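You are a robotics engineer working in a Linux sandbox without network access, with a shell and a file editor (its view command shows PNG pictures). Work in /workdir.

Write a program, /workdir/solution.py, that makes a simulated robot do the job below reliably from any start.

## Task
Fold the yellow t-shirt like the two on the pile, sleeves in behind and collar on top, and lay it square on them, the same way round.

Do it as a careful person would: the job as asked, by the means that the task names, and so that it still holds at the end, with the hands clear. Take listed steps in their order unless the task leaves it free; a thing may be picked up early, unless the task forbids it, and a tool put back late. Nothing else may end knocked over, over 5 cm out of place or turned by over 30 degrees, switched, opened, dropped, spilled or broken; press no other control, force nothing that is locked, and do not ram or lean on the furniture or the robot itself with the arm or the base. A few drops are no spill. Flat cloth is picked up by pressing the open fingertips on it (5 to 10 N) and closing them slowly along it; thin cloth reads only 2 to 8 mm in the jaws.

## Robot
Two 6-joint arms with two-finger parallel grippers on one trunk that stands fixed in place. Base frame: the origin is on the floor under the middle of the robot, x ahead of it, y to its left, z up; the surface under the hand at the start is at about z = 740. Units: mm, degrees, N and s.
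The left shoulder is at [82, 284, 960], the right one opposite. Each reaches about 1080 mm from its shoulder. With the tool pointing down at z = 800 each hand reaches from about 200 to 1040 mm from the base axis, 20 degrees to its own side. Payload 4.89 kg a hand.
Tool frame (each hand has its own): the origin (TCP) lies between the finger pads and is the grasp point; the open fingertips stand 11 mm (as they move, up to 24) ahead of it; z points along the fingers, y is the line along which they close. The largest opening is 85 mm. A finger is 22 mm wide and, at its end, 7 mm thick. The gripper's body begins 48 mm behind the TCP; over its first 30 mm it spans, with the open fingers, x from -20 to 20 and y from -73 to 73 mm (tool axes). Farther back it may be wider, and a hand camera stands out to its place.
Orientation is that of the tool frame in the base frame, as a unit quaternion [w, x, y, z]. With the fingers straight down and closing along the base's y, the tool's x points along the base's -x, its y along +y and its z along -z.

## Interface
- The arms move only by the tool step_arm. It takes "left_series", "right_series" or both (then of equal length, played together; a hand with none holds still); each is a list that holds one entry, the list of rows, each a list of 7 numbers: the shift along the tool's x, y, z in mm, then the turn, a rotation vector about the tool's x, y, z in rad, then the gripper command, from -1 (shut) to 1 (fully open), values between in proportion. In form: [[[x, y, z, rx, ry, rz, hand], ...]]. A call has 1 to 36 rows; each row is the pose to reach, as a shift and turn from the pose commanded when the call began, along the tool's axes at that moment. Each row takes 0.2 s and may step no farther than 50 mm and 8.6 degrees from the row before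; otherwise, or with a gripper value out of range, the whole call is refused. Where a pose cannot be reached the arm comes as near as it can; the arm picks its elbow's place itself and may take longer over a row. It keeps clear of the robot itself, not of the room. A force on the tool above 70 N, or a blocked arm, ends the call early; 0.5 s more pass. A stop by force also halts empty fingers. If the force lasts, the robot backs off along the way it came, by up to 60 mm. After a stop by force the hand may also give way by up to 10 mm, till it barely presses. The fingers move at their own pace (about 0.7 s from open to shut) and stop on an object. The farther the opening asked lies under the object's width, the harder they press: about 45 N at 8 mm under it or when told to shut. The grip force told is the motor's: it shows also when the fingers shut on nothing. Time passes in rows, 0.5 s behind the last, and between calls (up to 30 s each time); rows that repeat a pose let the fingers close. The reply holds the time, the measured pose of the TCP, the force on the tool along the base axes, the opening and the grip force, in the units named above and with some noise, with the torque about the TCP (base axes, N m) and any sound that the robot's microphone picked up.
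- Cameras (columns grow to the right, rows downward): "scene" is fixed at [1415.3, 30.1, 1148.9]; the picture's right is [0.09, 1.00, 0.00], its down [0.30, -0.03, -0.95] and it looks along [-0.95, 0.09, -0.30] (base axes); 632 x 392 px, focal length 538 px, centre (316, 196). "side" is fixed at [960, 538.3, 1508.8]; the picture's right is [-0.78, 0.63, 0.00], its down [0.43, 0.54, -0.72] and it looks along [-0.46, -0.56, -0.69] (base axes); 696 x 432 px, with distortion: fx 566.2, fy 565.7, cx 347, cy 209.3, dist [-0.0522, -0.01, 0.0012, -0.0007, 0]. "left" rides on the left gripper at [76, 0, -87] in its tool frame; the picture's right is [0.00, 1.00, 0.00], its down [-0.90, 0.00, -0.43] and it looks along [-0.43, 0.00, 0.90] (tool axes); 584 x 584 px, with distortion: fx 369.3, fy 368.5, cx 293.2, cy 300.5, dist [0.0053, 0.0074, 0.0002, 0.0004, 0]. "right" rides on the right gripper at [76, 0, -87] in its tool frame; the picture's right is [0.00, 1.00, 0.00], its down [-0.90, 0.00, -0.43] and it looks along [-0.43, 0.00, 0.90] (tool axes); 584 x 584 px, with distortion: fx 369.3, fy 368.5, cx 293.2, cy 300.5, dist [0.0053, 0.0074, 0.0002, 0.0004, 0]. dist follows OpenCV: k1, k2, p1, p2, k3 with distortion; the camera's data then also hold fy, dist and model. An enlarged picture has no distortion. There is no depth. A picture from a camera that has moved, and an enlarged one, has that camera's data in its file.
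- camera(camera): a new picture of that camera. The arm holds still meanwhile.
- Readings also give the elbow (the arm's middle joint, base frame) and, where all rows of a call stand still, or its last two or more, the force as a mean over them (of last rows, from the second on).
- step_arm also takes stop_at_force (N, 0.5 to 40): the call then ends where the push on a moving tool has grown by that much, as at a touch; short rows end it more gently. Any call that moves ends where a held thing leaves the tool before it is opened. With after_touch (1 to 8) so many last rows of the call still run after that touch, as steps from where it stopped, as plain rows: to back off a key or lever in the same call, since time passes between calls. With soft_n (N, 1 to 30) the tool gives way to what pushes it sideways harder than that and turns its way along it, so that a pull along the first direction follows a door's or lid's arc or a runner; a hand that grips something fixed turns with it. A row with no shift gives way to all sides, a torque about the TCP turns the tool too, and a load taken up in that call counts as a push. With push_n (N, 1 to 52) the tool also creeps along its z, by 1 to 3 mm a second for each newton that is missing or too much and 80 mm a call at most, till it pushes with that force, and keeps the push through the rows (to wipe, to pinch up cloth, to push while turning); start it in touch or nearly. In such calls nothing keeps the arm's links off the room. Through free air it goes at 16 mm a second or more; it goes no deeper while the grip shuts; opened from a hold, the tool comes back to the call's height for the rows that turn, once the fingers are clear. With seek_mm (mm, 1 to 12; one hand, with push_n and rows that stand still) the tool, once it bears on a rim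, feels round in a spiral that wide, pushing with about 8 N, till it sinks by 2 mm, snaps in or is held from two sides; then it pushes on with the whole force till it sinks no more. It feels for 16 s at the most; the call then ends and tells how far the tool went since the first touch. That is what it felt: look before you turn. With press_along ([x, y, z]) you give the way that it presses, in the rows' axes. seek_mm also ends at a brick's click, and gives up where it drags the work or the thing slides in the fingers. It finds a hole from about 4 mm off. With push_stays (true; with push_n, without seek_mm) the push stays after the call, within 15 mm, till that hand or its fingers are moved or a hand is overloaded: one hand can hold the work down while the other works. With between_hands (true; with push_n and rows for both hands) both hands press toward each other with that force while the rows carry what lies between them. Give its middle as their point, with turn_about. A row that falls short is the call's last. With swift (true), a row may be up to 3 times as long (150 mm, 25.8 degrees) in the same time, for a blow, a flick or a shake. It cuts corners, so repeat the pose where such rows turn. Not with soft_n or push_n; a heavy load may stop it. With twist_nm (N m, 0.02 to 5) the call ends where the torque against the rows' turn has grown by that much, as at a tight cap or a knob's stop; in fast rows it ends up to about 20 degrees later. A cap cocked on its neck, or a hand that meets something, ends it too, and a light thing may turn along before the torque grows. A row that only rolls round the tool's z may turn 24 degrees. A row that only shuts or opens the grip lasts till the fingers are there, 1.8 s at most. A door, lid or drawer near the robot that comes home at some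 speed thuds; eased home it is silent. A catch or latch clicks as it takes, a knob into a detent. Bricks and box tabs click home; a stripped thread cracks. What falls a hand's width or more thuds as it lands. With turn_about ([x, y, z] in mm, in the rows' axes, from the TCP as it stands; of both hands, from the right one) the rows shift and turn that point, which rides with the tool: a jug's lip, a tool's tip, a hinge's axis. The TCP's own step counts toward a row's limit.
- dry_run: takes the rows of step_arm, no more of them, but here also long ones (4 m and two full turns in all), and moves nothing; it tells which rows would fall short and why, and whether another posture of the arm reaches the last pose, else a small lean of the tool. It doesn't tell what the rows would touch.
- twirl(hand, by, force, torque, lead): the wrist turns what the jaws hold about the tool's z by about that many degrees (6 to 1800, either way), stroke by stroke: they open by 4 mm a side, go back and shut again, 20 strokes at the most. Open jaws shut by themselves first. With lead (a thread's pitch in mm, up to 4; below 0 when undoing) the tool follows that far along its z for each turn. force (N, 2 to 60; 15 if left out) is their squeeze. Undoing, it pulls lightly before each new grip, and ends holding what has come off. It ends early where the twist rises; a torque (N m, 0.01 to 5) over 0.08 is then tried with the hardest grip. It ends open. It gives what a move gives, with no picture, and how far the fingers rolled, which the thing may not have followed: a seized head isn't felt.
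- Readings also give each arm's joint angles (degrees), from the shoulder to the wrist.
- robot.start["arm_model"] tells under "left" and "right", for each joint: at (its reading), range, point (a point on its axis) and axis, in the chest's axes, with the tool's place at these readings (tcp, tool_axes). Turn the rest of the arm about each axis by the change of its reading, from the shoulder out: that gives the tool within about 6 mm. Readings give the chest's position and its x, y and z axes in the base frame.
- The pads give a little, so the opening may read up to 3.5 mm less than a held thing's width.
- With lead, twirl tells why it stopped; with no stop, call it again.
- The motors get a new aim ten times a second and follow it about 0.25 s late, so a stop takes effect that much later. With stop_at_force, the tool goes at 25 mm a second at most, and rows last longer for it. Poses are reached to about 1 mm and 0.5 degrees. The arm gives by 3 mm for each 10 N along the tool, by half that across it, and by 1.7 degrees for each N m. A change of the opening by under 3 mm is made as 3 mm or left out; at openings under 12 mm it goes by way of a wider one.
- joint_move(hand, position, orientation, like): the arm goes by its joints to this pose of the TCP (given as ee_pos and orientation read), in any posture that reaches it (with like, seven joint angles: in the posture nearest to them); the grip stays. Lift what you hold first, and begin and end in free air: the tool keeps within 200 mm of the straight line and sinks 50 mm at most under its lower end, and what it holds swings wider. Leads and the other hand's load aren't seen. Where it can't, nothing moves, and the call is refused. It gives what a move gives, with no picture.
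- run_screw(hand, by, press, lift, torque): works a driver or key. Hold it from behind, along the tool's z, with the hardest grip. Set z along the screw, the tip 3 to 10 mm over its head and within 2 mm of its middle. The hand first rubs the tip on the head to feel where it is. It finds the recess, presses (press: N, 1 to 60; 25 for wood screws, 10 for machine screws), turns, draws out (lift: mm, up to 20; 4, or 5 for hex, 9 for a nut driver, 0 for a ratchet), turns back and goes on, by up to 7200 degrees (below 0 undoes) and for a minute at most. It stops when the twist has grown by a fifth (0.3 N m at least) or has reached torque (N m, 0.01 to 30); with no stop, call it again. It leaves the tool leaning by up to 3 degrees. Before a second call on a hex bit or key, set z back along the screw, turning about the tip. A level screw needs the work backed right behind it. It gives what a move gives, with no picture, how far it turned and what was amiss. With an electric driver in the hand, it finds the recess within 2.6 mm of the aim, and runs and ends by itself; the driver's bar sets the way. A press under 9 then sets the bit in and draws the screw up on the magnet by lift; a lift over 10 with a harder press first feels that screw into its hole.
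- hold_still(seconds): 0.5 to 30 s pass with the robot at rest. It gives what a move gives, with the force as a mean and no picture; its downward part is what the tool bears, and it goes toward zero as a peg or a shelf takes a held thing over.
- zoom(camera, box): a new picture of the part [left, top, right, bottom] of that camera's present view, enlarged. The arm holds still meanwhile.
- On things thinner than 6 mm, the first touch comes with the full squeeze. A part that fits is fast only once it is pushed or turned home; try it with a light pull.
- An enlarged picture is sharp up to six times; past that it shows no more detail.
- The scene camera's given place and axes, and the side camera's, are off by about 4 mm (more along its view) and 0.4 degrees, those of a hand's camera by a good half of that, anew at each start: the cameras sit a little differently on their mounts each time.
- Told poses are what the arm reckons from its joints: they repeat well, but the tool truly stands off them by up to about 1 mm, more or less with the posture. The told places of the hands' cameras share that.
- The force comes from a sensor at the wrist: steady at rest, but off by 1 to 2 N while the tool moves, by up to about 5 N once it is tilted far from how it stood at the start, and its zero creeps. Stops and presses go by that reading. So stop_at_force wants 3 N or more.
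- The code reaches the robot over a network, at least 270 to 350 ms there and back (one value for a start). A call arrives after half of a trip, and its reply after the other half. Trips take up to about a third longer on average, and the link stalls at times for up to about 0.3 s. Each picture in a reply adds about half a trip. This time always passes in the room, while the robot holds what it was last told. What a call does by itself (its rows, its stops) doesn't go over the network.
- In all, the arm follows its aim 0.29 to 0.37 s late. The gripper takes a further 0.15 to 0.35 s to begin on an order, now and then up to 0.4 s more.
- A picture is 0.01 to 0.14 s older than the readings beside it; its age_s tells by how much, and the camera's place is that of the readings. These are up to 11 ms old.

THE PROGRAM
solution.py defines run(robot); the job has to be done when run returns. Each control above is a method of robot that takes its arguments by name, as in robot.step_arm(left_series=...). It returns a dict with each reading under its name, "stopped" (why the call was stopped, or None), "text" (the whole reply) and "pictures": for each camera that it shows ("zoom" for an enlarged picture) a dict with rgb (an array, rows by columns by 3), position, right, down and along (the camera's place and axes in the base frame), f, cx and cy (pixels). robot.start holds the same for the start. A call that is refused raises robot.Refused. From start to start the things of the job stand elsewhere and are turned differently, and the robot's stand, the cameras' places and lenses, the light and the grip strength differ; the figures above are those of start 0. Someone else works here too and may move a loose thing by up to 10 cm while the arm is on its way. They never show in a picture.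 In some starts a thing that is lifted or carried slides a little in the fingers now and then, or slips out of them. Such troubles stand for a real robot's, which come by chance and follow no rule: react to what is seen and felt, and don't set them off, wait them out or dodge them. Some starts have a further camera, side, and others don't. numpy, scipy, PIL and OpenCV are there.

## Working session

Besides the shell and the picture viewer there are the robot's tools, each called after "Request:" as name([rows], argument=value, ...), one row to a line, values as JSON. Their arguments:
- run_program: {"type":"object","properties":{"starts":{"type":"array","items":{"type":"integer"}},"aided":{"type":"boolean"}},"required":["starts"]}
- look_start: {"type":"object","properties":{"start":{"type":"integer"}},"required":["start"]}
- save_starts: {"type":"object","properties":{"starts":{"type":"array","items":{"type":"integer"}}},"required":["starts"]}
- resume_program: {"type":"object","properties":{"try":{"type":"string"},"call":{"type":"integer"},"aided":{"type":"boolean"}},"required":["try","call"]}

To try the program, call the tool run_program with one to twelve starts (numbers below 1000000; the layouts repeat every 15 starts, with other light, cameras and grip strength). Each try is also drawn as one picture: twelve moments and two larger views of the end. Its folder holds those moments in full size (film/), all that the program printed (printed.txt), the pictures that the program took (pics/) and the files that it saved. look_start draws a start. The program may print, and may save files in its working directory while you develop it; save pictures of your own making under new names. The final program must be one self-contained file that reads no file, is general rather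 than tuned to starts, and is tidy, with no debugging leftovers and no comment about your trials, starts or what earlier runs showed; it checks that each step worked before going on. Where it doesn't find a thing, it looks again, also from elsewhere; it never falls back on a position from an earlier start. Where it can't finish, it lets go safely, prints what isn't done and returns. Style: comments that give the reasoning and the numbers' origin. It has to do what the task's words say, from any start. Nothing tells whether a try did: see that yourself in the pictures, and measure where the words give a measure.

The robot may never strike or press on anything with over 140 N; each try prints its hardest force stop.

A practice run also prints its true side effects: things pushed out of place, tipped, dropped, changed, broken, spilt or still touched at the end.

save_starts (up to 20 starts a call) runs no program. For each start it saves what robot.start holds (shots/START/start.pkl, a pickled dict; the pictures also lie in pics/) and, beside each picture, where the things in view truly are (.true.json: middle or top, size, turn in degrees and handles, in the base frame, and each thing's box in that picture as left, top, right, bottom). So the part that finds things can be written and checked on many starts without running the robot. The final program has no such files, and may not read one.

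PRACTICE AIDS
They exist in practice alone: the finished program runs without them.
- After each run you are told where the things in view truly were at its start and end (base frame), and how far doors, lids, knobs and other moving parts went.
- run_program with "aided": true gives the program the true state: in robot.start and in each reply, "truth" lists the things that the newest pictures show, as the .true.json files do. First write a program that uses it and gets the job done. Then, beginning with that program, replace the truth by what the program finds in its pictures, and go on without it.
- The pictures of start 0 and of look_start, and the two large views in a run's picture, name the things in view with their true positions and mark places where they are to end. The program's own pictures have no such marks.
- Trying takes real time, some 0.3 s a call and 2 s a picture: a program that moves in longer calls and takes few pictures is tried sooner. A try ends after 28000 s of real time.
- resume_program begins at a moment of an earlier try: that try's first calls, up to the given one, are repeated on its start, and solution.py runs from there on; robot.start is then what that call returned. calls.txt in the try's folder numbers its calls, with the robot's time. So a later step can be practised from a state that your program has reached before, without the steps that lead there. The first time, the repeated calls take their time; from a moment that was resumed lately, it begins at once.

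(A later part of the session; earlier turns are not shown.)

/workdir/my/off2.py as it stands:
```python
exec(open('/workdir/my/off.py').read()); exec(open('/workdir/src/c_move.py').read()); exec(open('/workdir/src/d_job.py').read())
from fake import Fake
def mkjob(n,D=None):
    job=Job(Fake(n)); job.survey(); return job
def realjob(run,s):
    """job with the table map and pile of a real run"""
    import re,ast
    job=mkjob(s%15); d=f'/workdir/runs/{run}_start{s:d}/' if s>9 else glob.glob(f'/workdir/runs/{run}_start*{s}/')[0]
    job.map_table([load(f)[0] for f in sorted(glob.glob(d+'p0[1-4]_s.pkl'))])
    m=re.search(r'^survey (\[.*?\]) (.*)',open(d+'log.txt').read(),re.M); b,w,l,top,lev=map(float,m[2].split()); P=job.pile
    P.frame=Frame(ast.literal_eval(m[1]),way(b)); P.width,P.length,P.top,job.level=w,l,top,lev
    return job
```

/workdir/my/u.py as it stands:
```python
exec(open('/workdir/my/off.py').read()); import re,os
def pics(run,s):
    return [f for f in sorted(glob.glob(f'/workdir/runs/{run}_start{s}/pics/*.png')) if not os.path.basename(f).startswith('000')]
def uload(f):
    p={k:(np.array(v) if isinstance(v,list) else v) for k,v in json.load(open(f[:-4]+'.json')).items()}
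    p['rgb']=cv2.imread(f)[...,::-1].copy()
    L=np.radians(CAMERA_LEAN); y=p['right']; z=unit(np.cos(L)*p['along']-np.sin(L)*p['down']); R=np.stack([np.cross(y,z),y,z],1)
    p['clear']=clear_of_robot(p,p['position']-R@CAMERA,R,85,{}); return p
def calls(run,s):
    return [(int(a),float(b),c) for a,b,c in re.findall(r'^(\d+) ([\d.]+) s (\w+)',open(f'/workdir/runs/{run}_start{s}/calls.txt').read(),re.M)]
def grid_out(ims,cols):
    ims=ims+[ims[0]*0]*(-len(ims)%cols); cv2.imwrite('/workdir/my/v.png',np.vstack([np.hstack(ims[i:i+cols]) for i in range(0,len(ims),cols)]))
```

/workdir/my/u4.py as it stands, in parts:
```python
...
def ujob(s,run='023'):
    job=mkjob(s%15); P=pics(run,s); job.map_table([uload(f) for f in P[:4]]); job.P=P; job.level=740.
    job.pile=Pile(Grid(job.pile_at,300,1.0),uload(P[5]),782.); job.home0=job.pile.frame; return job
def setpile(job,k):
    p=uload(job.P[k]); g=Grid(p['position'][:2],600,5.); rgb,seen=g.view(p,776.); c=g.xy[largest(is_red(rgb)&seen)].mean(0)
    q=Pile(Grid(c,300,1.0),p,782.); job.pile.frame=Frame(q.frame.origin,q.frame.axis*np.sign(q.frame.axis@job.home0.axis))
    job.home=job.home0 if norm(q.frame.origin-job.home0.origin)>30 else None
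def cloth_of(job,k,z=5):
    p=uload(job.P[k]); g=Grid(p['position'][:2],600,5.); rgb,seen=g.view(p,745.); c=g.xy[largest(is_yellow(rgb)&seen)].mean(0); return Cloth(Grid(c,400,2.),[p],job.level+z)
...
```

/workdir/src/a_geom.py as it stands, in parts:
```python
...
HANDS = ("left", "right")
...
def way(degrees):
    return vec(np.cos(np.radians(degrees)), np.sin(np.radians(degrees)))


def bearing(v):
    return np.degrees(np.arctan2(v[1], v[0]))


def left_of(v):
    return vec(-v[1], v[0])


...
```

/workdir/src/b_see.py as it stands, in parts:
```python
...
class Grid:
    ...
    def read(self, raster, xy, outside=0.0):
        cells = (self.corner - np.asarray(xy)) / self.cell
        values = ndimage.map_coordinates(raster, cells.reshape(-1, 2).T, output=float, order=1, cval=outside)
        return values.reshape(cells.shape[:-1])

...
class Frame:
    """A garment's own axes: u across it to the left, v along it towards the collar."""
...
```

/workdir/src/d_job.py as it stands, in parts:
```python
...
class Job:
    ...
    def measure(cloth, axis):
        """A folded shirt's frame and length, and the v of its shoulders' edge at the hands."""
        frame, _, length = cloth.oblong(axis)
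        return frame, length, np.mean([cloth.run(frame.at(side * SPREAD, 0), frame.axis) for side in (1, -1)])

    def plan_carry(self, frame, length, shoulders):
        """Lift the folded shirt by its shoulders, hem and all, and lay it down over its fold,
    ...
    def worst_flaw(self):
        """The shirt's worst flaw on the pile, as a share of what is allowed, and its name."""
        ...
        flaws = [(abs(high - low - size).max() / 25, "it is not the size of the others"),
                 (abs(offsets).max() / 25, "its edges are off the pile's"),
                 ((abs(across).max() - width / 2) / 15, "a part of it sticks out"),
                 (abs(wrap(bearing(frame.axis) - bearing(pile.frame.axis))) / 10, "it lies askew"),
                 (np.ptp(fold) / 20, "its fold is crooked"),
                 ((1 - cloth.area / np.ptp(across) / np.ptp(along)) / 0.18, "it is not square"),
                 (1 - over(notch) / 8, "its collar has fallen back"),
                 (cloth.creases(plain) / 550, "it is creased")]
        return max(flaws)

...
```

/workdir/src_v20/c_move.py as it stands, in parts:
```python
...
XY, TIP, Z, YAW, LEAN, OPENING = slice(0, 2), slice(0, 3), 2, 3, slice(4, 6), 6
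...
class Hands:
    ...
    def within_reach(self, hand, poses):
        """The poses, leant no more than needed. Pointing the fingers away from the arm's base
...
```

View /workdir/my/v.png

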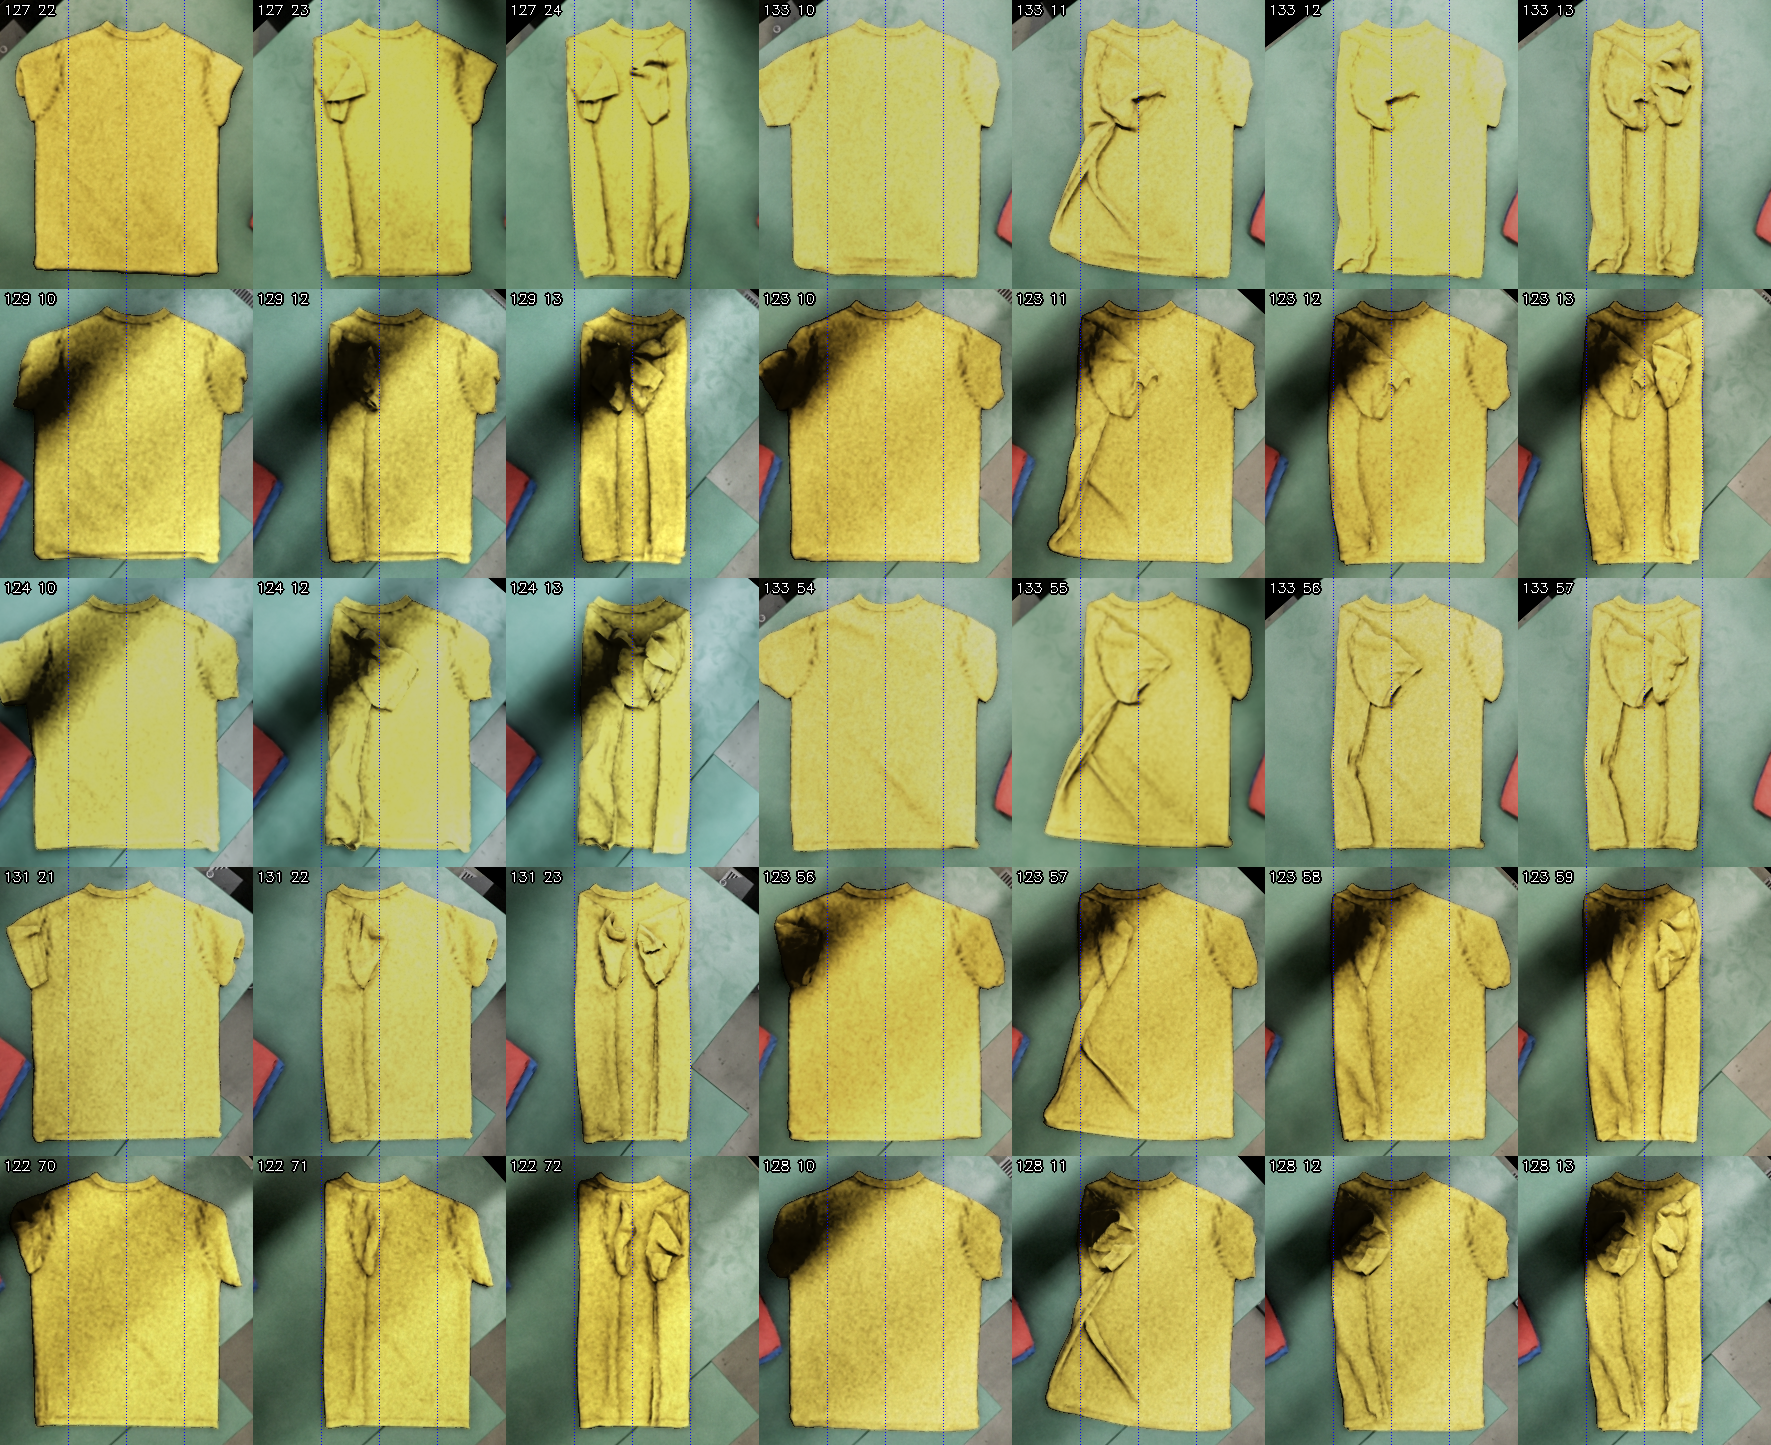

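```bash
cd /workdir; cat > my/u8.py <<'EOF'
exec(open('/workdir/my/u4.py').read())
A_=[(120,22,23,'BAD left'),(120,44,45,'ok V'),(122,16,17,'crease'),(122,76,77,'BAD'),(122,104,105,'ok'),(123,17,18,'ok'),(123,63,64,'BAD left'),(123,113,114,'bad left'),(124,17,18,'ok'),(125,37,38,'ok'),(127,26,27,'ok'),(129,16,17,'ok'),(130,37,38,'ok'),(131,25,26,'ok V'),(133,15,16,'crease'),(133,59,60,'ok'),(128,17,18,'lost')]
last=None
for s,pk,k,res in A_:
    if s!=last: job=ujob(s); last=s
    setpile(job,pk); c=cloth_of(job,k,15); m=job.measure(c,way(135 if s%15 in(7,13) else -135)); pl=job.plan_carry(*m); H=job.hands; ax=job.pile.frame.axis
    if not pl: print(s,k,res,'no plan'); continue
    out=''
    for h in HANDS:
        w=H.within_reach(h,pl[1][h]); p0=H.within_reach(h,pl[0][h])[-1]; out+=f' | {h[0]} pinch {(p0[LEAN]@m[0].axis):.0f},{p0[LEAN]@m[0].across:.0f} trail {[round(-x[LEAN]@ax) for x in w[5:]]} side {w[7][LEAN]@left_of(ax):.0f}'
    print(s,f'{res:9}',job.pile.frame.origin.round().astype(int),round(bearing(ax)),f'L {m[1]:.0f} sh {m[1]/2-m[2]:.0f}',out)
EOF
python my/u8.py
```

```text
120 BAD left  [ 834 -188] -3 L 228 sh 10  | l pinch 5,7 trail [4, 0, -5, -5, -23, -26] side -30 | r pinch 5,-7 trail [18, 22, 16, 16, 3, -2] side 12
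120 ok V      [ 834 -189] -2 L 223 sh 10  | l pinch 5,7 trail [4, 0, -4, -4, -21, -24] side -30 | r pinch 5,-7 trail [18, 22, 16, 16, 3, 0] side 11
122 crease    [ 770 -222] 3 L 234 sh 14  | l pinch 5,7 trail [14, 13, 11, 11, -2, -9] side -27 | r pinch 5,-7 trail [18, 32, 28, 28, 13, 9] side 8
122 BAD       [ 786 -186] 1 L 235 sh 11  | l pinch 5,7 trail [13, 12, 8, 8, -5, -11] side -26 | r pinch 5,-7 trail [18, 28, 23, 23, 8, 6] side 9
122 ok        [ 747 -238] 1 L 230 sh 12  | l pinch 5,7 trail [15, 14, 11, 11, -1, -8] side -27 | r pinch 5,-7 trail [18, 32, 34, 34, 17, 15] side 7
123 ok        [ 812 -239] 26 L 235 sh 10  | l pinch 5,7 trail [16, 24, 25, 25, 17, 4] side -27 | r pinch 5,-7 trail [18, 18, 13, 13, -1, -4] side 1
123 BAD left  [ 811 -217] 25 L 233 sh 13  | l pinch 5,7 trail [16, 24, 25, 25, 18, 5] side -25 | r pinch 5,-7 trail [18, 17, 13, 13, -2, -4] side 2
123 bad left  [ 825 -186] 26 L 234 sh 13  | l pinch 5,7 trail [17, 25, 25, 25, 17, 6] side -24 | r pinch 5,-7 trail [18, 13, 9, 9, -6, -9] side 1
124 ok        [ 839 -207] 6 L 233 sh 8  | l pinch 5,7 trail [7, 6, 3, 3, -14, -19] side -34 | r pinch 5,-7 trail [18, 16, 10, 10, -5, -6] side 9
125 ok        [ 789 -118] -18 L 228 sh 11  | l pinch 5,7 trail [11, 3, -2, -2, -19, -21] side -15 | r pinch 5,-7 trail [18, 32, 34, 34, 21, 15] side 8
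127 ok        [781  61] 12 L 241 sh 12  | l pinch 5,7 trail [18, 32, 29, 29, 15, 10] side -11 | r pinch 5,-7 trail [18, 10, 6, 6, -8, -11] side 15
129 ok        [ 813 -212] 17 L 229 sh 12  | l pinch 5,7 trail [15, 19, 18, 18, 8, -1] side -28 | r pinch 5,-7 trail [18, 19, 14, 14, -1, -3] side 5
130 ok        [ 763 -285] -4 L 221 sh 15  | l pinch 5,7 trail [7, 5, 1, 1, -16, -20] side -32 | r pinch 5,-7 trail [18, 32, 34, 34, 19, 16] side 7
131 ok V      [ 742 -255] 10 L 222 sh 9  | l pinch 5,0 trail [13, 17, 16, 16, 6, -4] side -23 | r pinch 5,0 trail [18, 32, 32, 32, 17, 15] side -0
133 crease    [746  61] 27 L 243 sh 12  | l pinch 5,-0 trail [18, 32, 35, 35, 30, 17] side -0 | r pinch 5,-0 trail [18, 10, 5, 5, -11, -14] side 2
133 ok        [747  61] 27 L 247 sh 11  | l pinch 5,7 trail [18, 32, 35, 35, 33, 17] side -7 | r pinch 5,-7 trail [18, 10, 5, 5, -11, -14] side 9
128 lost      [ 767 -182] -12 L 234 sh 11  | l pinch 5,7 trail [11, 5, 1, 1, -15, -19] side -22 | r pinch 5,-7 trail [18, 32, 35, 35, 21, 16] side 7
```

```bash
cd /workdir; cat > my/u9.py <<'EOF'
exec(open('/workdir/my/u4.py').read())
src=open('/workdir/src/d_job.py').read().replace('return max(flaws)','return flaws,(high-low-size).round(),offsets.round()'); exec(src)
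A_=[(120,25,28,'mild'),(120,47,(838,-186,-93),'ok V'),(122,20,23,'crease'),(122,80,83,'BAD'),(122,108,(747,-354,-94),'ok'),(123,21,24,'ok'),(123,67,70,'BAD left'),(123,117,(900,-467,-69),'mild'),(124,21,(839,-519,-88),'ok'),(125,42,(785,-260,-119),'ok'),(127,29,(784,62,-79),'ok'),(129,20,(899,-495,-77),'ok'),(130,17,20,'MESS'),(130,40,(766,-285,-94),'ok'),(131,28,(746,-256,-82),'ok V'),(133,18,21,'crease'),(133,62,(749,60,-64),'ok')]
last=None
print('size edges stick askew crooked square collar creased')
for s,k,pk,res in A_:
    if s!=last: job=ujob(s); last=s
    if isinstance(pk,int): setpile(job,pk)
    else: job.pile.frame=Frame(pk[:2],way(pk[2]+90))
    job.see_stack=lambda:cloth_of(job,k,57); f=job.worst_flaw()
    print(s,f'{res:9}',' '.join(f'{x[0]:5.2f}' for x in f[0]),f[1].astype(int),f[2].astype(int),round(job.pile.width),round(job.pile.length))
EOF
python my/u9.py
```

```text
size edges stick askew crooked square collar creased
120 mild       0.36  0.24  0.30  0.13  0.65  0.57  1.00  0.71 [9 2] [-4  1  5  3  6  6  6  6] 182 219
120 ok V       0.37  0.32  0.29  0.01  0.30  0.35  0.38  0.64 [ 3 -9] [-8  2 -5 -7  6  6  6  6] 182 219
122 crease     0.27  0.39  0.17  0.18  0.10  0.39  0.38  1.43 [-1 -7] [  7  -3   6 -10   6   6   6   6] 179 217
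122 BAD        0.56  0.68  0.34  0.03  0.35  0.47  0.75  2.68 [  3 -14] [ -2  -3   1 -17   6   6   6  10] 179 217
122 ok         0.59  0.75  0.42  0.19  0.30  0.39  1.00  0.68 [  9 -15] [  1  -4  10 -19   6   6   6   9] 179 217
123 ok         0.81  0.51  0.44  0.18  0.65  0.65 -0.50  0.24 [20  4] [-8 -8 13 -4  6  6  6  6] 182 219
123 BAD left   0.64  0.61  0.10  0.29  0.20  0.21  0.88  1.37 [ 16 -10] [-10  -5   6 -15   6   6   6   6] 182 219
123 mild       1.08  0.94  0.41  0.14  0.30  0.43 -0.62  0.63 [ 27 -11] [-15 -12  12 -23   6   6   6   6] 182 219
124 ok         0.36  0.54  0.40  0.11  0.20  0.52  0.12  0.42 [ 9 -9] [ -6  -5   3 -13   6   6   6   6] 178 217
125 ok         0.37  0.40  0.15  0.11  0.25  0.21  0.25  0.58 [ 0 -9] [ -6  -1  -6 -10   6   6   6   6] 179 216
127 ok         0.84  0.50  0.12  0.15  0.30  0.34 -0.12  0.30 [21 -2] [ -9 -11  12 -13   6   6   6   6] 177 217
129 ok         0.49  0.47  0.21  0.11  0.05  0.30 -0.12  0.55 [  3 -12] [ -5   1  -2 -12   6   6   6   6] 176 215
130 MESS       1.18  0.71  0.96  0.62  1.95  1.49  1.00  0.15 [29  9] [-12 -10  18   0   6   6   6   6] 178 216
130 ok         0.59  0.40  0.26  0.17  0.35  0.28 -0.12  0.00 [  8 -15] [ -4   5   4 -10   6   6   6   6] 178 216
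131 ok V       0.40  0.72  0.26  0.21  0.20  0.32  0.38  0.95 [  8 -10] [ -1  -8   7 -18   6   6   6   7] 178 218
133 crease     0.53  0.35  0.23  0.14  0.25  0.53 -1.00  0.94 [13  0] [-5 -5  9 -5  6  6  6  6] 179 217
133 ok         0.73  0.67  0.15  0.51  0.35  0.43 -0.75  0.01 [18  4] [ -7 -17  11 -12   6   6   6   6] 179 217
```

```bash
cd /workdir; wc -l src/*.py solution.py; cat my/mk.sh; cat src/d_job.py
```

```text
   170 src/a_geom.py
   347 src/b_see.py
   312 src/c_move.py
   961 src/d_job.py
  1790 solution.py
  3580 total
#!/bin/bash
cd /workdir; cat src/[a-z]_*.py > solution.py
if [ -n "$1" ]; then cat my/dev.py my/model.py my/res.py my/res2.py my/trace.py >> solution.py; sed 's/A(kv\[0\])/np.array(kv[0])/' my/ids.py >> solution.py; cat my/$1.py >> solution.py; fi


# ---------------------------------------------------------------- the job

PRESS = 1.3          # mm that the fingertips are sent under the table top: 5 to 10 N on the cloth
SPREAD = 70.0        # mm from the folded shirt's middle line to either hand, about 25 inside its sides
RIM = 9.0            # mm by which a folded shirt's rounded rim makes it look small from above


class Hold:
    """A way of holding the shirt up: the mm between the hands, that they part by at a time and
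    that hang under them; and, as (u, v) from the hands, half of the cloth that a lay leaves and
    where fingers come down next."""

    def __init__(self, span, step, hang, cloth, fingers):
        self.span, self.step, self.hang, self.cloth, self.fingers = span, step, hang, cloth, fingers


# The shirt is 315 mm wide, 420 over its sleeves and 425 long.
BY_ENDS = Hold(420, 22, 330,
               cloth=((0, -15), (110, -15), (215, -15), (180, 60), (165, 160), (0, 130), (60, 265), (165, 265)),
               fingers=((150, 290),))
BY_HEM = Hold(285, 11, 410,
              cloth=((0, -15), (80, -15), (160, -15), (160, 40), (160, 90), (160, 140), (160, 190), (170, 225),
                     (195, 250), (210, 310), (175, 355), (120, 380), (0, 130), (0, 270), (55, 405)),
              fingers=((0, -32), (176, 15), (215, 295), (80, 420)))
BY_SIDE = Hold(340, 11, 360,
               cloth=((0, -15), (110, -15), (190, -15), (215, 80), (215, 200), (0, 130), (60, 310), (185, 300)),
               fingers=((210, 15), (230, 290)))

# An edge to turn over: a spot on it, the way into the cloth, where the spot is to go, the mm that
# the pinch takes, and how high over the table it is let go.
Edge = collections.namedtuple("Edge", "xy inward goal bite onto")


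def over(value):
    return np.maximum(value, 0)


def one_push(off):
    """The axis along which to push a pile that has this (u, v) to go, and how much of that one push
    does. The pads' friction carries it along at a slant of up to 17 degrees."""
    ahead = np.sign(off) * (np.arange(2) == abs(off).argmax(-1)[..., None])
    most = abs(off).max(-1, keepdims=True) * np.where(ahead, 1, 0.3)
    return ahead, np.clip(off, -most, most)


class Job:
    def __init__(self, robot):
        self.hands = Hands(robot)
        self.lanes = {hand: self.hands.at[hand][1] for hand in HANDS}
        self.room = Grid(vec(650, -100), vec(600, 1100), 5.0)
        self.coarse = Grid(vec(600, -100), vec(460, 900), 20.0)
        self.level = TABLE
        self.last_grips = []
        self.home = None                 # the pile's own frame, while it stands elsewhere
        self.cover = None                # the shirt's outline in the pile's frame, while it lies on it
        self.lays = 0

    # ------------------------------------------------------------ finding things

    def survey(self):
        """Map the table and the arms' reach, and feel how high table and pile are."""
        self.search()
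        self.low = {hand: self.lean_needed(hand, TABLE + 10) for hand in HANDS}
        self.high = {hand: self.lean_needed(hand, TABLE + BY_HEM.hang + 15) for hand in HANDS}
        self.main = min(HANDS, key=lambda hand: norm(self.pile_at - self.hands.arm[hand].base[:2]))
        self.feel_heights()

    def search(self):
        """Look over the whole table for the shirt and the pile."""
        hands, pictures = self.hands, []
        # Looking down and ahead is enough as a rule; then to either side.
        for yaw, lean in ((0, -20), (0, 15), (40, 10), (-40, 10)):
            hands.move({hand: [pose((470, self.lanes[hand]), TABLE + 510, yaw, WIDE, lean * way(yaw))] for hand in HANDS})
            hands.settle()
            pictures += [hands.picture(hand) for hand in HANDS]
            if len(pictures) > 2 and self.map_table(pictures):
                return
        raise GiveUp("the yellow shirt and the pile were not both found")

    def map_table(self, pictures):
        views = [self.room.view(picture, TABLE) for picture in pictures]
        bare = [seen & ~morph(is_yellow(rgb), cv2.MORPH_DILATE, 1) for rgb, seen in views]
        green = sum(np.minimum(greenness(rgb), 25) * shown for (rgb, _), shown in zip(views, bare)) / np.maximum(sum(bare), 1)
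        table = np.pad(largest(morph(morph(green > 11, cv2.MORPH_CLOSE, 2), cv2.MORPH_OPEN, 4)), 60)
        # Along x and y, bridge up to 500 mm that things on it hide, and cut off what is under 200 long.
        table = ndimage.binary_closing(table, np.ones((101, 1))) | ndimage.binary_closing(table, np.ones((1, 101)))
        table = ndimage.binary_opening(ndimage.binary_opening(table, np.ones((41, 1))), np.ones((1, 41)))[60:-60, 60:-60]
        views = [self.room.view(picture, TABLE + 10) for picture in pictures]
        yellow, red = (largest(table & morph(np.any([test(rgb) & seen for rgb, seen in views], 0), cv2.MORPH_OPEN, 2))
                       for test in (is_yellow, is_red))
        if min(yellow.sum(), red.sum()) * self.room.cell ** 2 < 120 ** 2:
            return False
        self.shirt_at, self.pile_at = self.room.xy[yellow].mean(0), self.room.xy[red].mean(0)
        self.table = self.room.depth(table)
        return True

    def lean_needed(self, hand, z):
        """A map of the lean that the hand needs to be at height z; 500 where none will do."""
        xy, base = self.coarse.xy.reshape(-1, 2), self.hands.arm[hand].base
        needed = np.full(len(xy), 500.0)
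        for lean in sorted(range(-42, 67, 6), key=abs):
            rest = np.flatnonzero(needed == 500)
            out, poses = xy[rest] - base[:2], np.zeros((len(rest), 7))
            poses[:, XY], poses[:, Z], poses[:, YAW] = xy[rest], z, bearing(out.T) - 90 * np.sign(base[1])
            poses[:, LEAN] = lean * out / norm(out)[:, None]
            needed[rest[self.hands.can(hand, poses)]] = abs(lean)
        return needed.reshape(self.coarse.shape)

    def feel_heights(self):
        hands, top = self.hands, TABLE + 40                # two folded shirts
        for _ in range(4):
            self.pile = self.find_pile(self.pile_at, top)
            if self.pile is None:
                self.search()
                continue
            felt = hands.feel(self.main, self.pile.frame.origin, top)
            self.pile = felt and felt > TABLE + 20 and self.find_pile(self.pile.frame.origin, felt)
            if self.pile:
                break
        else:
            raise GiveUp("the top of the pile was not found")
        hands.ground = lambda xy: np.where(self.pile.distance(xy) < 20, self.pile.top, self.level)
        # A bare spot, near where the work will be.
        xy = self.room.xy
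        bare = xy[(self.table > 80) & (self.pile.distance(xy) > 90) & (norm(xy - self.shirt_at) > 280)]
        level = hands.feel(self.main, bare[np.argmin(norm(bare - vec(480, self.pile.frame.origin[1])))], TABLE)
        if level is None:
            raise GiveUp("the table was not felt")
        self.level = level

    def find_pile(self, near, top):
        for height in (380, 520, 620):
            pile = Pile(Grid(near, 300, 1.0), self.hands.look(lift(near, top), height, hands=self.by_reach(near)), top)
            if pile.found:
                near = pile.frame.origin
                if pile.whole:
                    return pile
        return None

    def see_pile(self):
        """Where the pile is now. Where the shirt hides it, the shirt's own outline has to tell;
        failing that, it is taken to be where it was last seen or pushed."""
        known = self.pile
        if self.cover is not None:
            frame, misfit = self.see_stack().follow(known.frame, *self.cover)
            if misfit < 8 and norm(frame.origin - known.frame.origin) < 110:
                known.frame = frame
            return
        pile = self.find_pile(known.frame.origin, known.top)
        if pile and max(abs(pile.width - known.width), abs(pile.length - known.length)) < 12:
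            known.frame = Frame(pile.frame.origin, pile.frame.axis * np.sign(pile.frame.axis @ known.frame.axis))

    def see_stack(self):
        self.shirt_at = self.pile.frame.origin
        return self.see_shirt(520, self.pile.top - self.level + 15)

    def by_reach(self, xy):
        return sorted(HANDS, key=lambda hand: self.coarse.read(self.low[hand], xy, 500) - 15 * (hand == self.main))

    def see_shirt(self, height=620, z=5):
        """The whole shirt from above, with its outline z mm over the table."""
        for _ in range(4):
            picture = self.hands.look(lift(self.shirt_at, self.level), height, hands=self.by_reach(self.shirt_at))
            cloth = Cloth(Grid(self.shirt_at, 400, 2.0), [picture], self.level + z)
            if cloth.found:
                off, self.shirt_at = norm(cloth.centre - self.shirt_at), cloth.centre
                if cloth.whole and off < 130:
                    return cloth
            else:
                self.search()
            height = 680
        raise GiveUp("the yellow shirt is not in sight")

    def can_pinch(self, grip):
        """Whether both fingers would come down on the table."""
        fingers = grip.fingers()
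        return min(self.room.read(self.table, fingers).min(), self.pile.distance(fingers).min() - 8) > self.hands.reserve

    def grip_at(self, edge, inward, bite, outside):
        """An edge_grip. Where the outer finger has no room beside the edge, it comes down on the cloth."""
        grips = [edge_grip(edge, inward, max(bite, 24 - out), out) for out in (outside, *range(5, -46, -10))]
        return next(filter(self.can_pinch, grips), grips[0])

    # ------------------------------------------------------------ opening it out

    def open_out(self):
        """Lift and lay the shirt until it lies flat on its front; gives its outline and hem."""
        self.cover, rounds = None, 0
        while self.lays < 32:
            self.lays += 1
            try:
                cloth = self.see_shirt()
                # A t-shirt is about 1.7 times as wide open as folded.
                hem = find_hem(cloth, 1.35 * self.pile.width, 1.95 * self.pile.width)
                if hem and self.is_flat(cloth, hem) and not self.is_face_up(cloth, hem) and self.can_finish(hem.frame):
                    return cloth, hem
                if self.pile.distance(cloth.centre) < 0:
                    self.take_off_pile()
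                elif rounds == 5:
                    # Three would do at the most, so the lays go round in a circle: begin afresh.
                    rounds = 0
                    self.drag(cloth, cloth.ends(self.can_pinch))
                elif hem and (self.lay_by_hem(cloth, hem) or self.lay_by_side(cloth, hem)):
                    rounds += 1
                else:
                    self.lay_by_ends(cloth)
            except Mishap:
                self.put_down()
        raise GiveUp("the shirt could not be laid out flat")

    def is_flat(self, cloth, hem):
        """Full length, straight sides up to the armpits, and a sleeve out on either side."""
        length, half = cloth.reach(hem.frame.origin, hem.frame.axis), hem.width / 2
        heights = length * np.linspace(0.1, 0.5, 5)
        # The pile's corner or the table's edge may hide a little of a seam.
        seams = np.array([hem.frame.at(side * half, heights) for side in (1, -1)])
        free = (self.pile.distance(seams) > 10) & (self.room.read(self.table, seams) > 0)
        bulge = abs(cloth.sides(hem.frame, heights) - half)
        sleeves = cloth.sides(hem.frame, length * np.linspace(0.62, 0.85, 6))
        shoulders = cloth.sides(hem.frame, [length * 0.87])
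        return (1.22 < length / hem.width < 1.42 and (bulge < np.where(free, 14, 30)).all()
                and sleeves.max(1).min() > half + 15 and shoulders.min() > 0.75 * half)

    def is_face_up(self, cloth, hem):
        """The print is on the chest. None if the shirt is too short, as its top is then turned over."""
        if cloth.reach(hem.frame.origin, hem.frame.axis) < 1.1 * hem.width:
            return None
        return cloth.shows_print(hem.frame.at(0, 0.88 * hem.width))

    def lay_by_hem(self, cloth, hem):
        """The last lay, which leaves the shirt flat where it can be folded. False if the hands can't."""
        along = hem.line[1]
        left, right = (self.grip_at(hem.corner[side] + side * 17 * along, left_of(along), 26, 14) for side in (1, -1))
        # Laid on away from its collar it keeps the same side down; laid towards it, it turns over.
        spins = {True: (0,), False: (180,), None: (180, 0)}[self.is_face_up(cloth, hem)]
        return any(self.lay_out(cloth, (left, right.reversed()), BY_HEM, bearing(hem.frame.axis) + spin) for spin in spins)

    def lay_by_side(self, cloth, hem):
        """Two hands can't swing the shirt half round at once. Held by a shoulder and the corner under
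        it, it can be turned part of the way, and over if need be, so that the last lay does the rest."""
        frame, face_up, choices = hem.frame, self.is_face_up(cloth, hem), []
        heights = 22, 0.86 * cloth.reach(frame.origin, frame.axis)
        for side, reaches in zip((1, -1), cloth.sides(frame, heights)):
            inward = -side * frame.across
            corner, shoulder = (edge_grip(frame.at(side * u, v), inward, 26, 14) for u, v in zip(reaches, heights))
            natural = bearing(inward if face_up else -inward)
            aim = BY_SIDE, natural, bearing(-frame.axis) - natural
            grips = (corner.reversed(), shoulder) if side > 0 else (corner, shoulder.reversed())
            choices += [(cost, grips, aim) for cost, _, _ in self.places_turning(*aim)[:1]]
        return face_up is not None and any(self.lay_out(cloth, grips, *aim)
                                           for _, grips, aim in sorted(choices, key=lambda choice: choice[0]))

    def lay_by_ends(self, cloth):
        # Views from both sides cut away what a tall heap hides of the table between its limbs.
        target, pictures = lift(cloth.centre, self.level), [cloth.picture]
        for side in (1, -1):
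            aside = vec(-60, 170 * side)
            pictures.append(self.hands.look(target, 430, aside, self.by_reach(cloth.centre + aside)))
        cloth = Cloth(Grid(cloth.centre, 400, 2.0), pictures, self.level + 6)
        if not cloth.found:
            return
        ends = cloth.ends(self.can_pinch)
        pairs = [pair for pair in itertools.combinations(ends, 2) if norm(pair[0].xy - pair[1].xy) > 150]

        def merit(pair):
            again = all(any(norm(grip.xy - xy) < 90 for xy in self.last_grips) for grip in pair)
< truncated lines 279-720 >
...      which turns its front up."""
        back, ends = -frame.axis, [frame.at(side * SPREAD, 0) for side in (1, -1)]
        # The longer it is, the further the hem lies from the shoulders, and the pinch must take it too.
        bite, top, target = np.clip(length - self.pile.length + 42, 64, 76), self.pile.top, self.pile.frame
        grips = [edge_grip(end - shoulders * back, back, bite, min(16, WIDE - bite)) for end in ends]
        start, hang = frame.at(0, shoulders - bite), length / 2 + shoulders - bite + 12
        # It slips back by 4 mm as it is let go. As the pile is pushed home, it creeps 6 mm that way.
        ahead, end = target.axis, target.place((0, shoulders - bite + 4) - 6 * unit(self.way_home()))
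        spin = wrap(bearing(ahead) - bearing(back))
        path = [pose(start + 10 * back, self.level + 45, 0, 0),
                pose(start + 0.6 * hang * back, self.level + hang + 15, 0, 0),
                pose(start + 0.7 * hang * back, top + hang + 35, 0, 0)]
        path += [pose(end - behind * ahead, top + height, spin, 0, -lean * ahead)
                 for behind, height, lean in ((hang + 25, hang + 25, 0), (hang - 5, hang - 8, 7), (0.55 * hang, 0.68 * hang, 18),
                                              (30, 58, 32), (0, 24, 35))]
        # From upright fingers the collar might fall back on the chest.
        trails = (1,) if self.hands.reserve else (1, 0.7)
        return self.side_by_side(grips, path + release(path[-1], ahead, bite, 34), trails)

    def plan_stack(self, frame, length, shoulders):
        """The pile's best way, as stops (u, v), to where both hands can lay this folded shirt on it."""
        pile, half = self.pile, vec(self.pile.width, self.pile.length) / 2
        u, v = np.meshgrid(np.linspace(-0.5, 0.5, 5) * (pile.width + RIM), np.linspace(-0.5, 0.5, 5) * length)
        goals = np.array(list(itertools.product(np.arange(-600.0, 601, 20), np.arange(-400.0, 401, 20))))
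        # It goes there directly, or by way of its own place if it has been moved before.
        shirt, vias = frame.at(u.ravel(), v.ravel()), np.array([(0, 0), self.way_home()])
        costs, corners = zip(*(self.pushes(via, goals, shirt) for via in vias))
        costs = costs + self.pushes((0, 0), vias, shirt)[0][:, None]
        cost = costs.min(0) + self.pushes(goals, self.way_home())[0]
        # Up to 15 degrees of lean do no harm.
        for (hand, side), end in itertools.product(zip(HANDS, np.sign(pile.frame.across[1]) * vec(1, -1)), (1, -1)):
            place = pile.frame.place(goals + (side * SPREAD, end * (half[1] - 45)))
            cost += over(self.coarse.read(self.low[hand], place, 500) - 15)
        # With no reserve left to give up, the search goes further.
        count, most = (6, 170) if self.hands.reserve else (14, 240)
        for _ in range(count):
            k = cost.argmin()
            if cost[k] > most:
                break
            with self.pile_imagined_at(goals[k]):
                if self.plan_carry(frame, length, shoulders):
                    route = costs[:, k].argmin()
                    return vias[route], corners[route][k], goals[k]
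            cost[norm(goals - goals[k]) < 35] = np.inf
        return None

    @contextlib.contextmanager
    def pile_imagined_at(self, shift):
        """Plan as if the pile had been pushed to this (u, v)."""
        here, home = self.pile.frame, self.home
        self.pile.frame, self.home = Frame(here.at(*shift), here.axis), home or here
        try:
            yield
        finally:
            self.pile.frame, self.home = here, home

    def way_home(self):
        return vec(0, 0) if self.home is None else vec(*self.pile.frame.own(self.home.origin))

    def pushes(self, starts, goals, things=()):
        """What it costs to push the pile from each start to its goal, given as (u, v) from where it is
        now, and where that way turns. It goes across and along in either order, or at a slant, and has
        to stay on the table and clear of these points. Costs count as degrees of lean."""
        frame, half = self.pile.frame, vec(self.pile.width, self.pile.length) / 2
        starts, goals = np.broadcast_arrays(starts, goals)
        corners = np.array([np.where((1, 0), goals, starts), np.where((0, 1), goals, starts),
                            starts + one_push(goals - starts)[1]])
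        cost = np.zeros(corners.shape[:2])
        for start, end in ((starts, corners), (corners, goals)):
            ahead = one_push(end - start)[0]
            behind = start - ahead * (half + 50)
            leg = 10 + 0.01 * norm(end - start)
            leg += np.min([self.push_lean(hand, frame.place(behind), frame.place(ahead) - frame.origin) for hand in HANDS], 0)
            for corner in itertools.product((1, -1), repeat=2):
                leg += over(-self.room.read(self.table, frame.place(end + corner * half), -99))
            if len(things):
                points = np.column_stack(frame.own(things))[:, None, None]
                clear = np.minimum((abs(points - (start + end) / 2) - abs(end - start) / 2 - half).max(-1),
                                   norm(points - behind) - 30).min(0) - self.hands.reserve
                leg += 0.3 * over(45 - clear) + 8 * over(22 - clear)
            cost += leg * (norm(end - start) > 18)
        return cost.min(0), corners[cost.argmin(0), np.arange(cost.shape[1])]

    def push_lean(self, hand, xy, direction):
        """What the lean costs that a hand needs to push at xy. To the side it lifts one of the two
        fingers, and backwards it lets them touch the upper shirt first."""
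        lean, out = self.coarse.read(self.low[hand], xy, 500), xy - self.hands.arm[hand].base[:2]
        aside = abs(out[..., 0] * direction[..., 1] - out[..., 1] * direction[..., 0]) / norm(out)
        return lean + 4 * over(lean * aside - 8) + over(-lean * dot(out, direction) / norm(out) - 6)

    def push_pile(self, direction, travel, half):
        """Push the pile by its side, `half` from its middle, with both open fingertips, which keeps it
        from turning. They lead the hand, so that they touch only the lowest shirt, and keep under
        the middle of its rounded rim, or they would ride up on it."""
        hands, plans = self.hands, []
        # Their path goes through the pile's middle. A fingertip is 11 mm from its middle to its edge.
        touch = self.pile.frame.origin - (half + RIM / 2 + 11) * travel / (travel @ direction)
        for hand, flip, lean in itertools.product(HANDS, (0, 180), (16, 8)):
            low = [hands.pinch_pose(hand, xy, self.level + 1.5, bearing(direction) + flip, WIDE, lean * direction)
                   for xy in (touch - 30 * direction, touch - 5 * direction, touch + travel, touch + travel - 32 * direction)]
            if all(step is not None for step in low):
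                way_ = [altered(low[0], z=self.level + 150), *low, altered(low[-1], z=self.level + 150)]
                # A lean to the side lifts one of the fingers.
                askew = sum(abs(step[LEAN] @ direction - 16) + 3 * abs(step[LEAN] @ left_of(direction)) for step in low[1:3])
                plans.append((hands.strain(hand, way_) + askew, hand, way_))
        strain, hand, way_ = min(plans, key=lambda plan: plan[0], default=[np.inf] * 3)
        if strain == np.inf:
            raise GiveUp("no hand can push the pile")
        hands.move({hand: [altered(hands.at[hand], z=max(hands.at[hand][Z], self.level + 150)), way_[0],
                           altered(way_[1], z=self.level + 95)]})
        hands.move({hand: [altered(way_[1], z=way_[1][Z] + 6)]}, stop_at_force=10)
        # The pile slides at a few newtons. After a stop, the next push starts from a new look.
        if hands.at[hand][Z] < way_[1][Z] + 14:
            hands.move({hand: way_[1:4]}, stop_at_force=25)
        share = over(1 - (way_[3][XY] - hands.at[hand][XY]) @ direction / (travel @ direction))
        self.pile.frame = Frame(self.pile.frame.origin + share * travel, self.pile.frame.axis)
        back = altered(hands.at[hand], xy=hands.at[hand][XY] - 32 * direction, z=hands.at[hand][Z] + 4)
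        hands.move({hand: [back, altered(back, z=self.level + 150)]})

    def slide_pile(self, stops):
        """Push the pile to each of these (u, v) in turn, until it is seen to be there."""
        pile = self.pile
        for goal in [pile.frame.at(*stop) for stop in stops]:
            for tries in itertools.count():
                # The pile turns to suit the fingers, so these keep to its first bearing.
                axes = Frame((0, 0), (self.home or pile.frame).axis)
                ahead, travel = one_push(vec(*axes.own(goal - pile.frame.origin)))
                if travel @ ahead < 18:
                    break
                if tries == 8:
                    raise GiveUp("the pile does not slide where it should")
                self.home = self.home or pile.frame
                self.push_pile(axes.place(ahead), axes.place(travel), abs(ahead) @ (pile.width, pile.length) / 2)
                self.see_pile()

    def return_pile(self):
        if self.home is not None:
            goal = self.way_home()
            self.slide_pile((self.pushes((0, 0), [goal])[1][0], goal))
            self.home = None

    def stack(self, cloth, axis):
        """Lay the folded shirt on the pile. That takes both hands, so a pile that only one of them
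        reaches is slid nearer for it."""
        self.see_pile()
        stops = self.with_reserve(self.plan_stack, *self.measure(cloth, axis))
        if stops is None:
            raise Mishap("the hands can't carry the shirt to the pile")
        self.slide_pile(stops)
        for _ in range(3):
            plan = self.plan_carry(*self.measure(self.see_shirt(520, 15), axis))
            if plan is None:
                break
            try:
                self.hands.pinch(plan[0])
            except Mishap:
                self.put_down()
                continue
            self.shirt_at = self.pile.frame.origin
            self.hands.move(plan[1], stride=32)
            cloth = self.see_stack()
            if self.pile.distance(cloth.centre) > -40:
                raise Mishap("the shirt came down beside the pile")
            self.cover = self.pile.frame.own(cloth.edge[::4])
            return
        raise Mishap("the folded shirt could not be picked up")

    def worst_flaw(self):
        """The shirt's worst flaw on the pile, as a share of what is allowed, and its name."""
        pile, cloth = self.pile, self.see_stack()
        if not cloth.shows_print(pile.frame.at(0, -0.15 * pile.length)):
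            return np.inf, "its front is not on top"
        frame, width, length = cloth.oblong(pile.frame.axis)
        size, outline = vec(pile.width, pile.length) + RIM, np.array(pile.frame.own(cloth.edge))
        low, high = outline.min(1), outline.max(1)
        # Where the pile shows beside the shirt, that tells the offset of their edges directly.
        red = morph(is_red(cloth.rgb) & ~cloth.mask, cv2.MORPH_OPEN, 2) & (pile.distance(cloth.grid.xy) < 60)
        both = np.hstack([outline, pile.frame.own(cloth.grid.xy[red])])
        # The shirt stands higher than the pile's rounded rim, and so hides 6 mm of it.
        offsets = np.r_[low + size / 2, high - size / 2, low - both.min(1) + 6, both.max(1) - high + 6]
        across, along = frame.own(cloth.edge)
        fold = [cloth.run(frame.at(share * width, 0), -frame.axis) for share in np.linspace(-0.4, 0.4, 9)]
        # A collar that lies flat at the edge makes a notch in the outline, some 12 mm deep.
        left, middle, right = ([cloth.run(frame.at(u + shift, 0), frame.axis) for shift in range(-20, 21, 10)]
                               for u in (50, 0, -50))
        notch = min(max(left), max(right)) - min(middle)
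        # The collar's seams and the lettering at the fold are dark lines that belong there.
        u, v = frame.own(cloth.grid.xy)
        plain = (np.hypot(u / 62, (v - length / 2) / 72) > 1) & (v > 38 - length / 2)
        # 25 and 15 mm are the task's limits. Neck and shoulders alone leave a tenth of the oblong empty.
        flaws = [(abs(high - low - size).max() / 25, "it is not the size of the others"),
                 (abs(offsets).max() / 25, "its edges are off the pile's"),
                 ((abs(across).max() - width / 2) / 15, "a part of it sticks out"),
                 (abs(wrap(bearing(frame.axis) - bearing(pile.frame.axis))) / 10, "it lies askew"),
                 (np.ptp(fold) / 20, "its fold is crooked"),
                 ((1 - cloth.area / np.ptp(across) / np.ptp(along)) / 0.18, "it is not square"),
                 (1 - over(notch) / 8, "its collar has fallen back"),
                 (cloth.creases(plain) / 550, "it is creased")]
        return max(flaws)

    # ------------------------------------------------------------ the whole job

    def work(self):
        self.survey()
        while True:
            try:
                self.stack(*self.fold_hem(*self.fold_sides(*self.open_out())))
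                self.return_pile()
                flaw, reason = self.worst_flaw()
                # The measures are good to 5 mm, so a result near the limits is worth doing again
                # as long as the shirt has been easy to open out.
                if flaw <= min(0.78 + 0.02 * self.lays, 1):
                    return
            except Mishap as mishap:
                reason = mishap
                self.put_down()
            if self.lays > 26:
                raise GiveUp(reason)
            print("Not neat yet:", reason)

    def leave(self):
        """Lay down what the hands hold, and bring the pile back if it was moved."""
        self.put_down()
        if self.home is not None:
            self.see_pile()
            self.return_pile()


# A fold's arc as (share of the way, rise over that way's length, trailing lean): up and down at
# about 50 degrees, so that the flap neither pulls nor pushes the rest. The fingers trail more and
# more, to leave the edge pointing onwards.
ARC = ((0.08, 0.2, 0), (0.28, 0.43, 6), (0.5, 0.58, 19), (0.72, 0.47, 29), (0.9, 0.22, 38), (1, 0, 42))


def release(last, onwards, bite, opening=22):
    """Waypoints that open the fingers and draw them off an edge, the way that it points."""
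    free = altered(last, opening=opening)
    return [free, altered(free, xy=free[XY] + (bite + 10) * onwards, z=free[Z] + 8),
            altered(free, xy=free[XY] + (bite + 10) * onwards, z=free[Z] + 70, lean=0.5 * free[LEAN])]


def run(robot):
    job = Job(robot)
    try:
        job.work()
        print("The yellow t-shirt lies folded on the pile.")
    except (GiveUp, Mishap, robot.Refused) as reason:
        print("Not done: the yellow t-shirt is not neatly on the pile;", reason)
        try:
            job.leave()
        except (GiveUp, Mishap, robot.Refused) as reason:
            print("Things could not all be put back;", reason)
```

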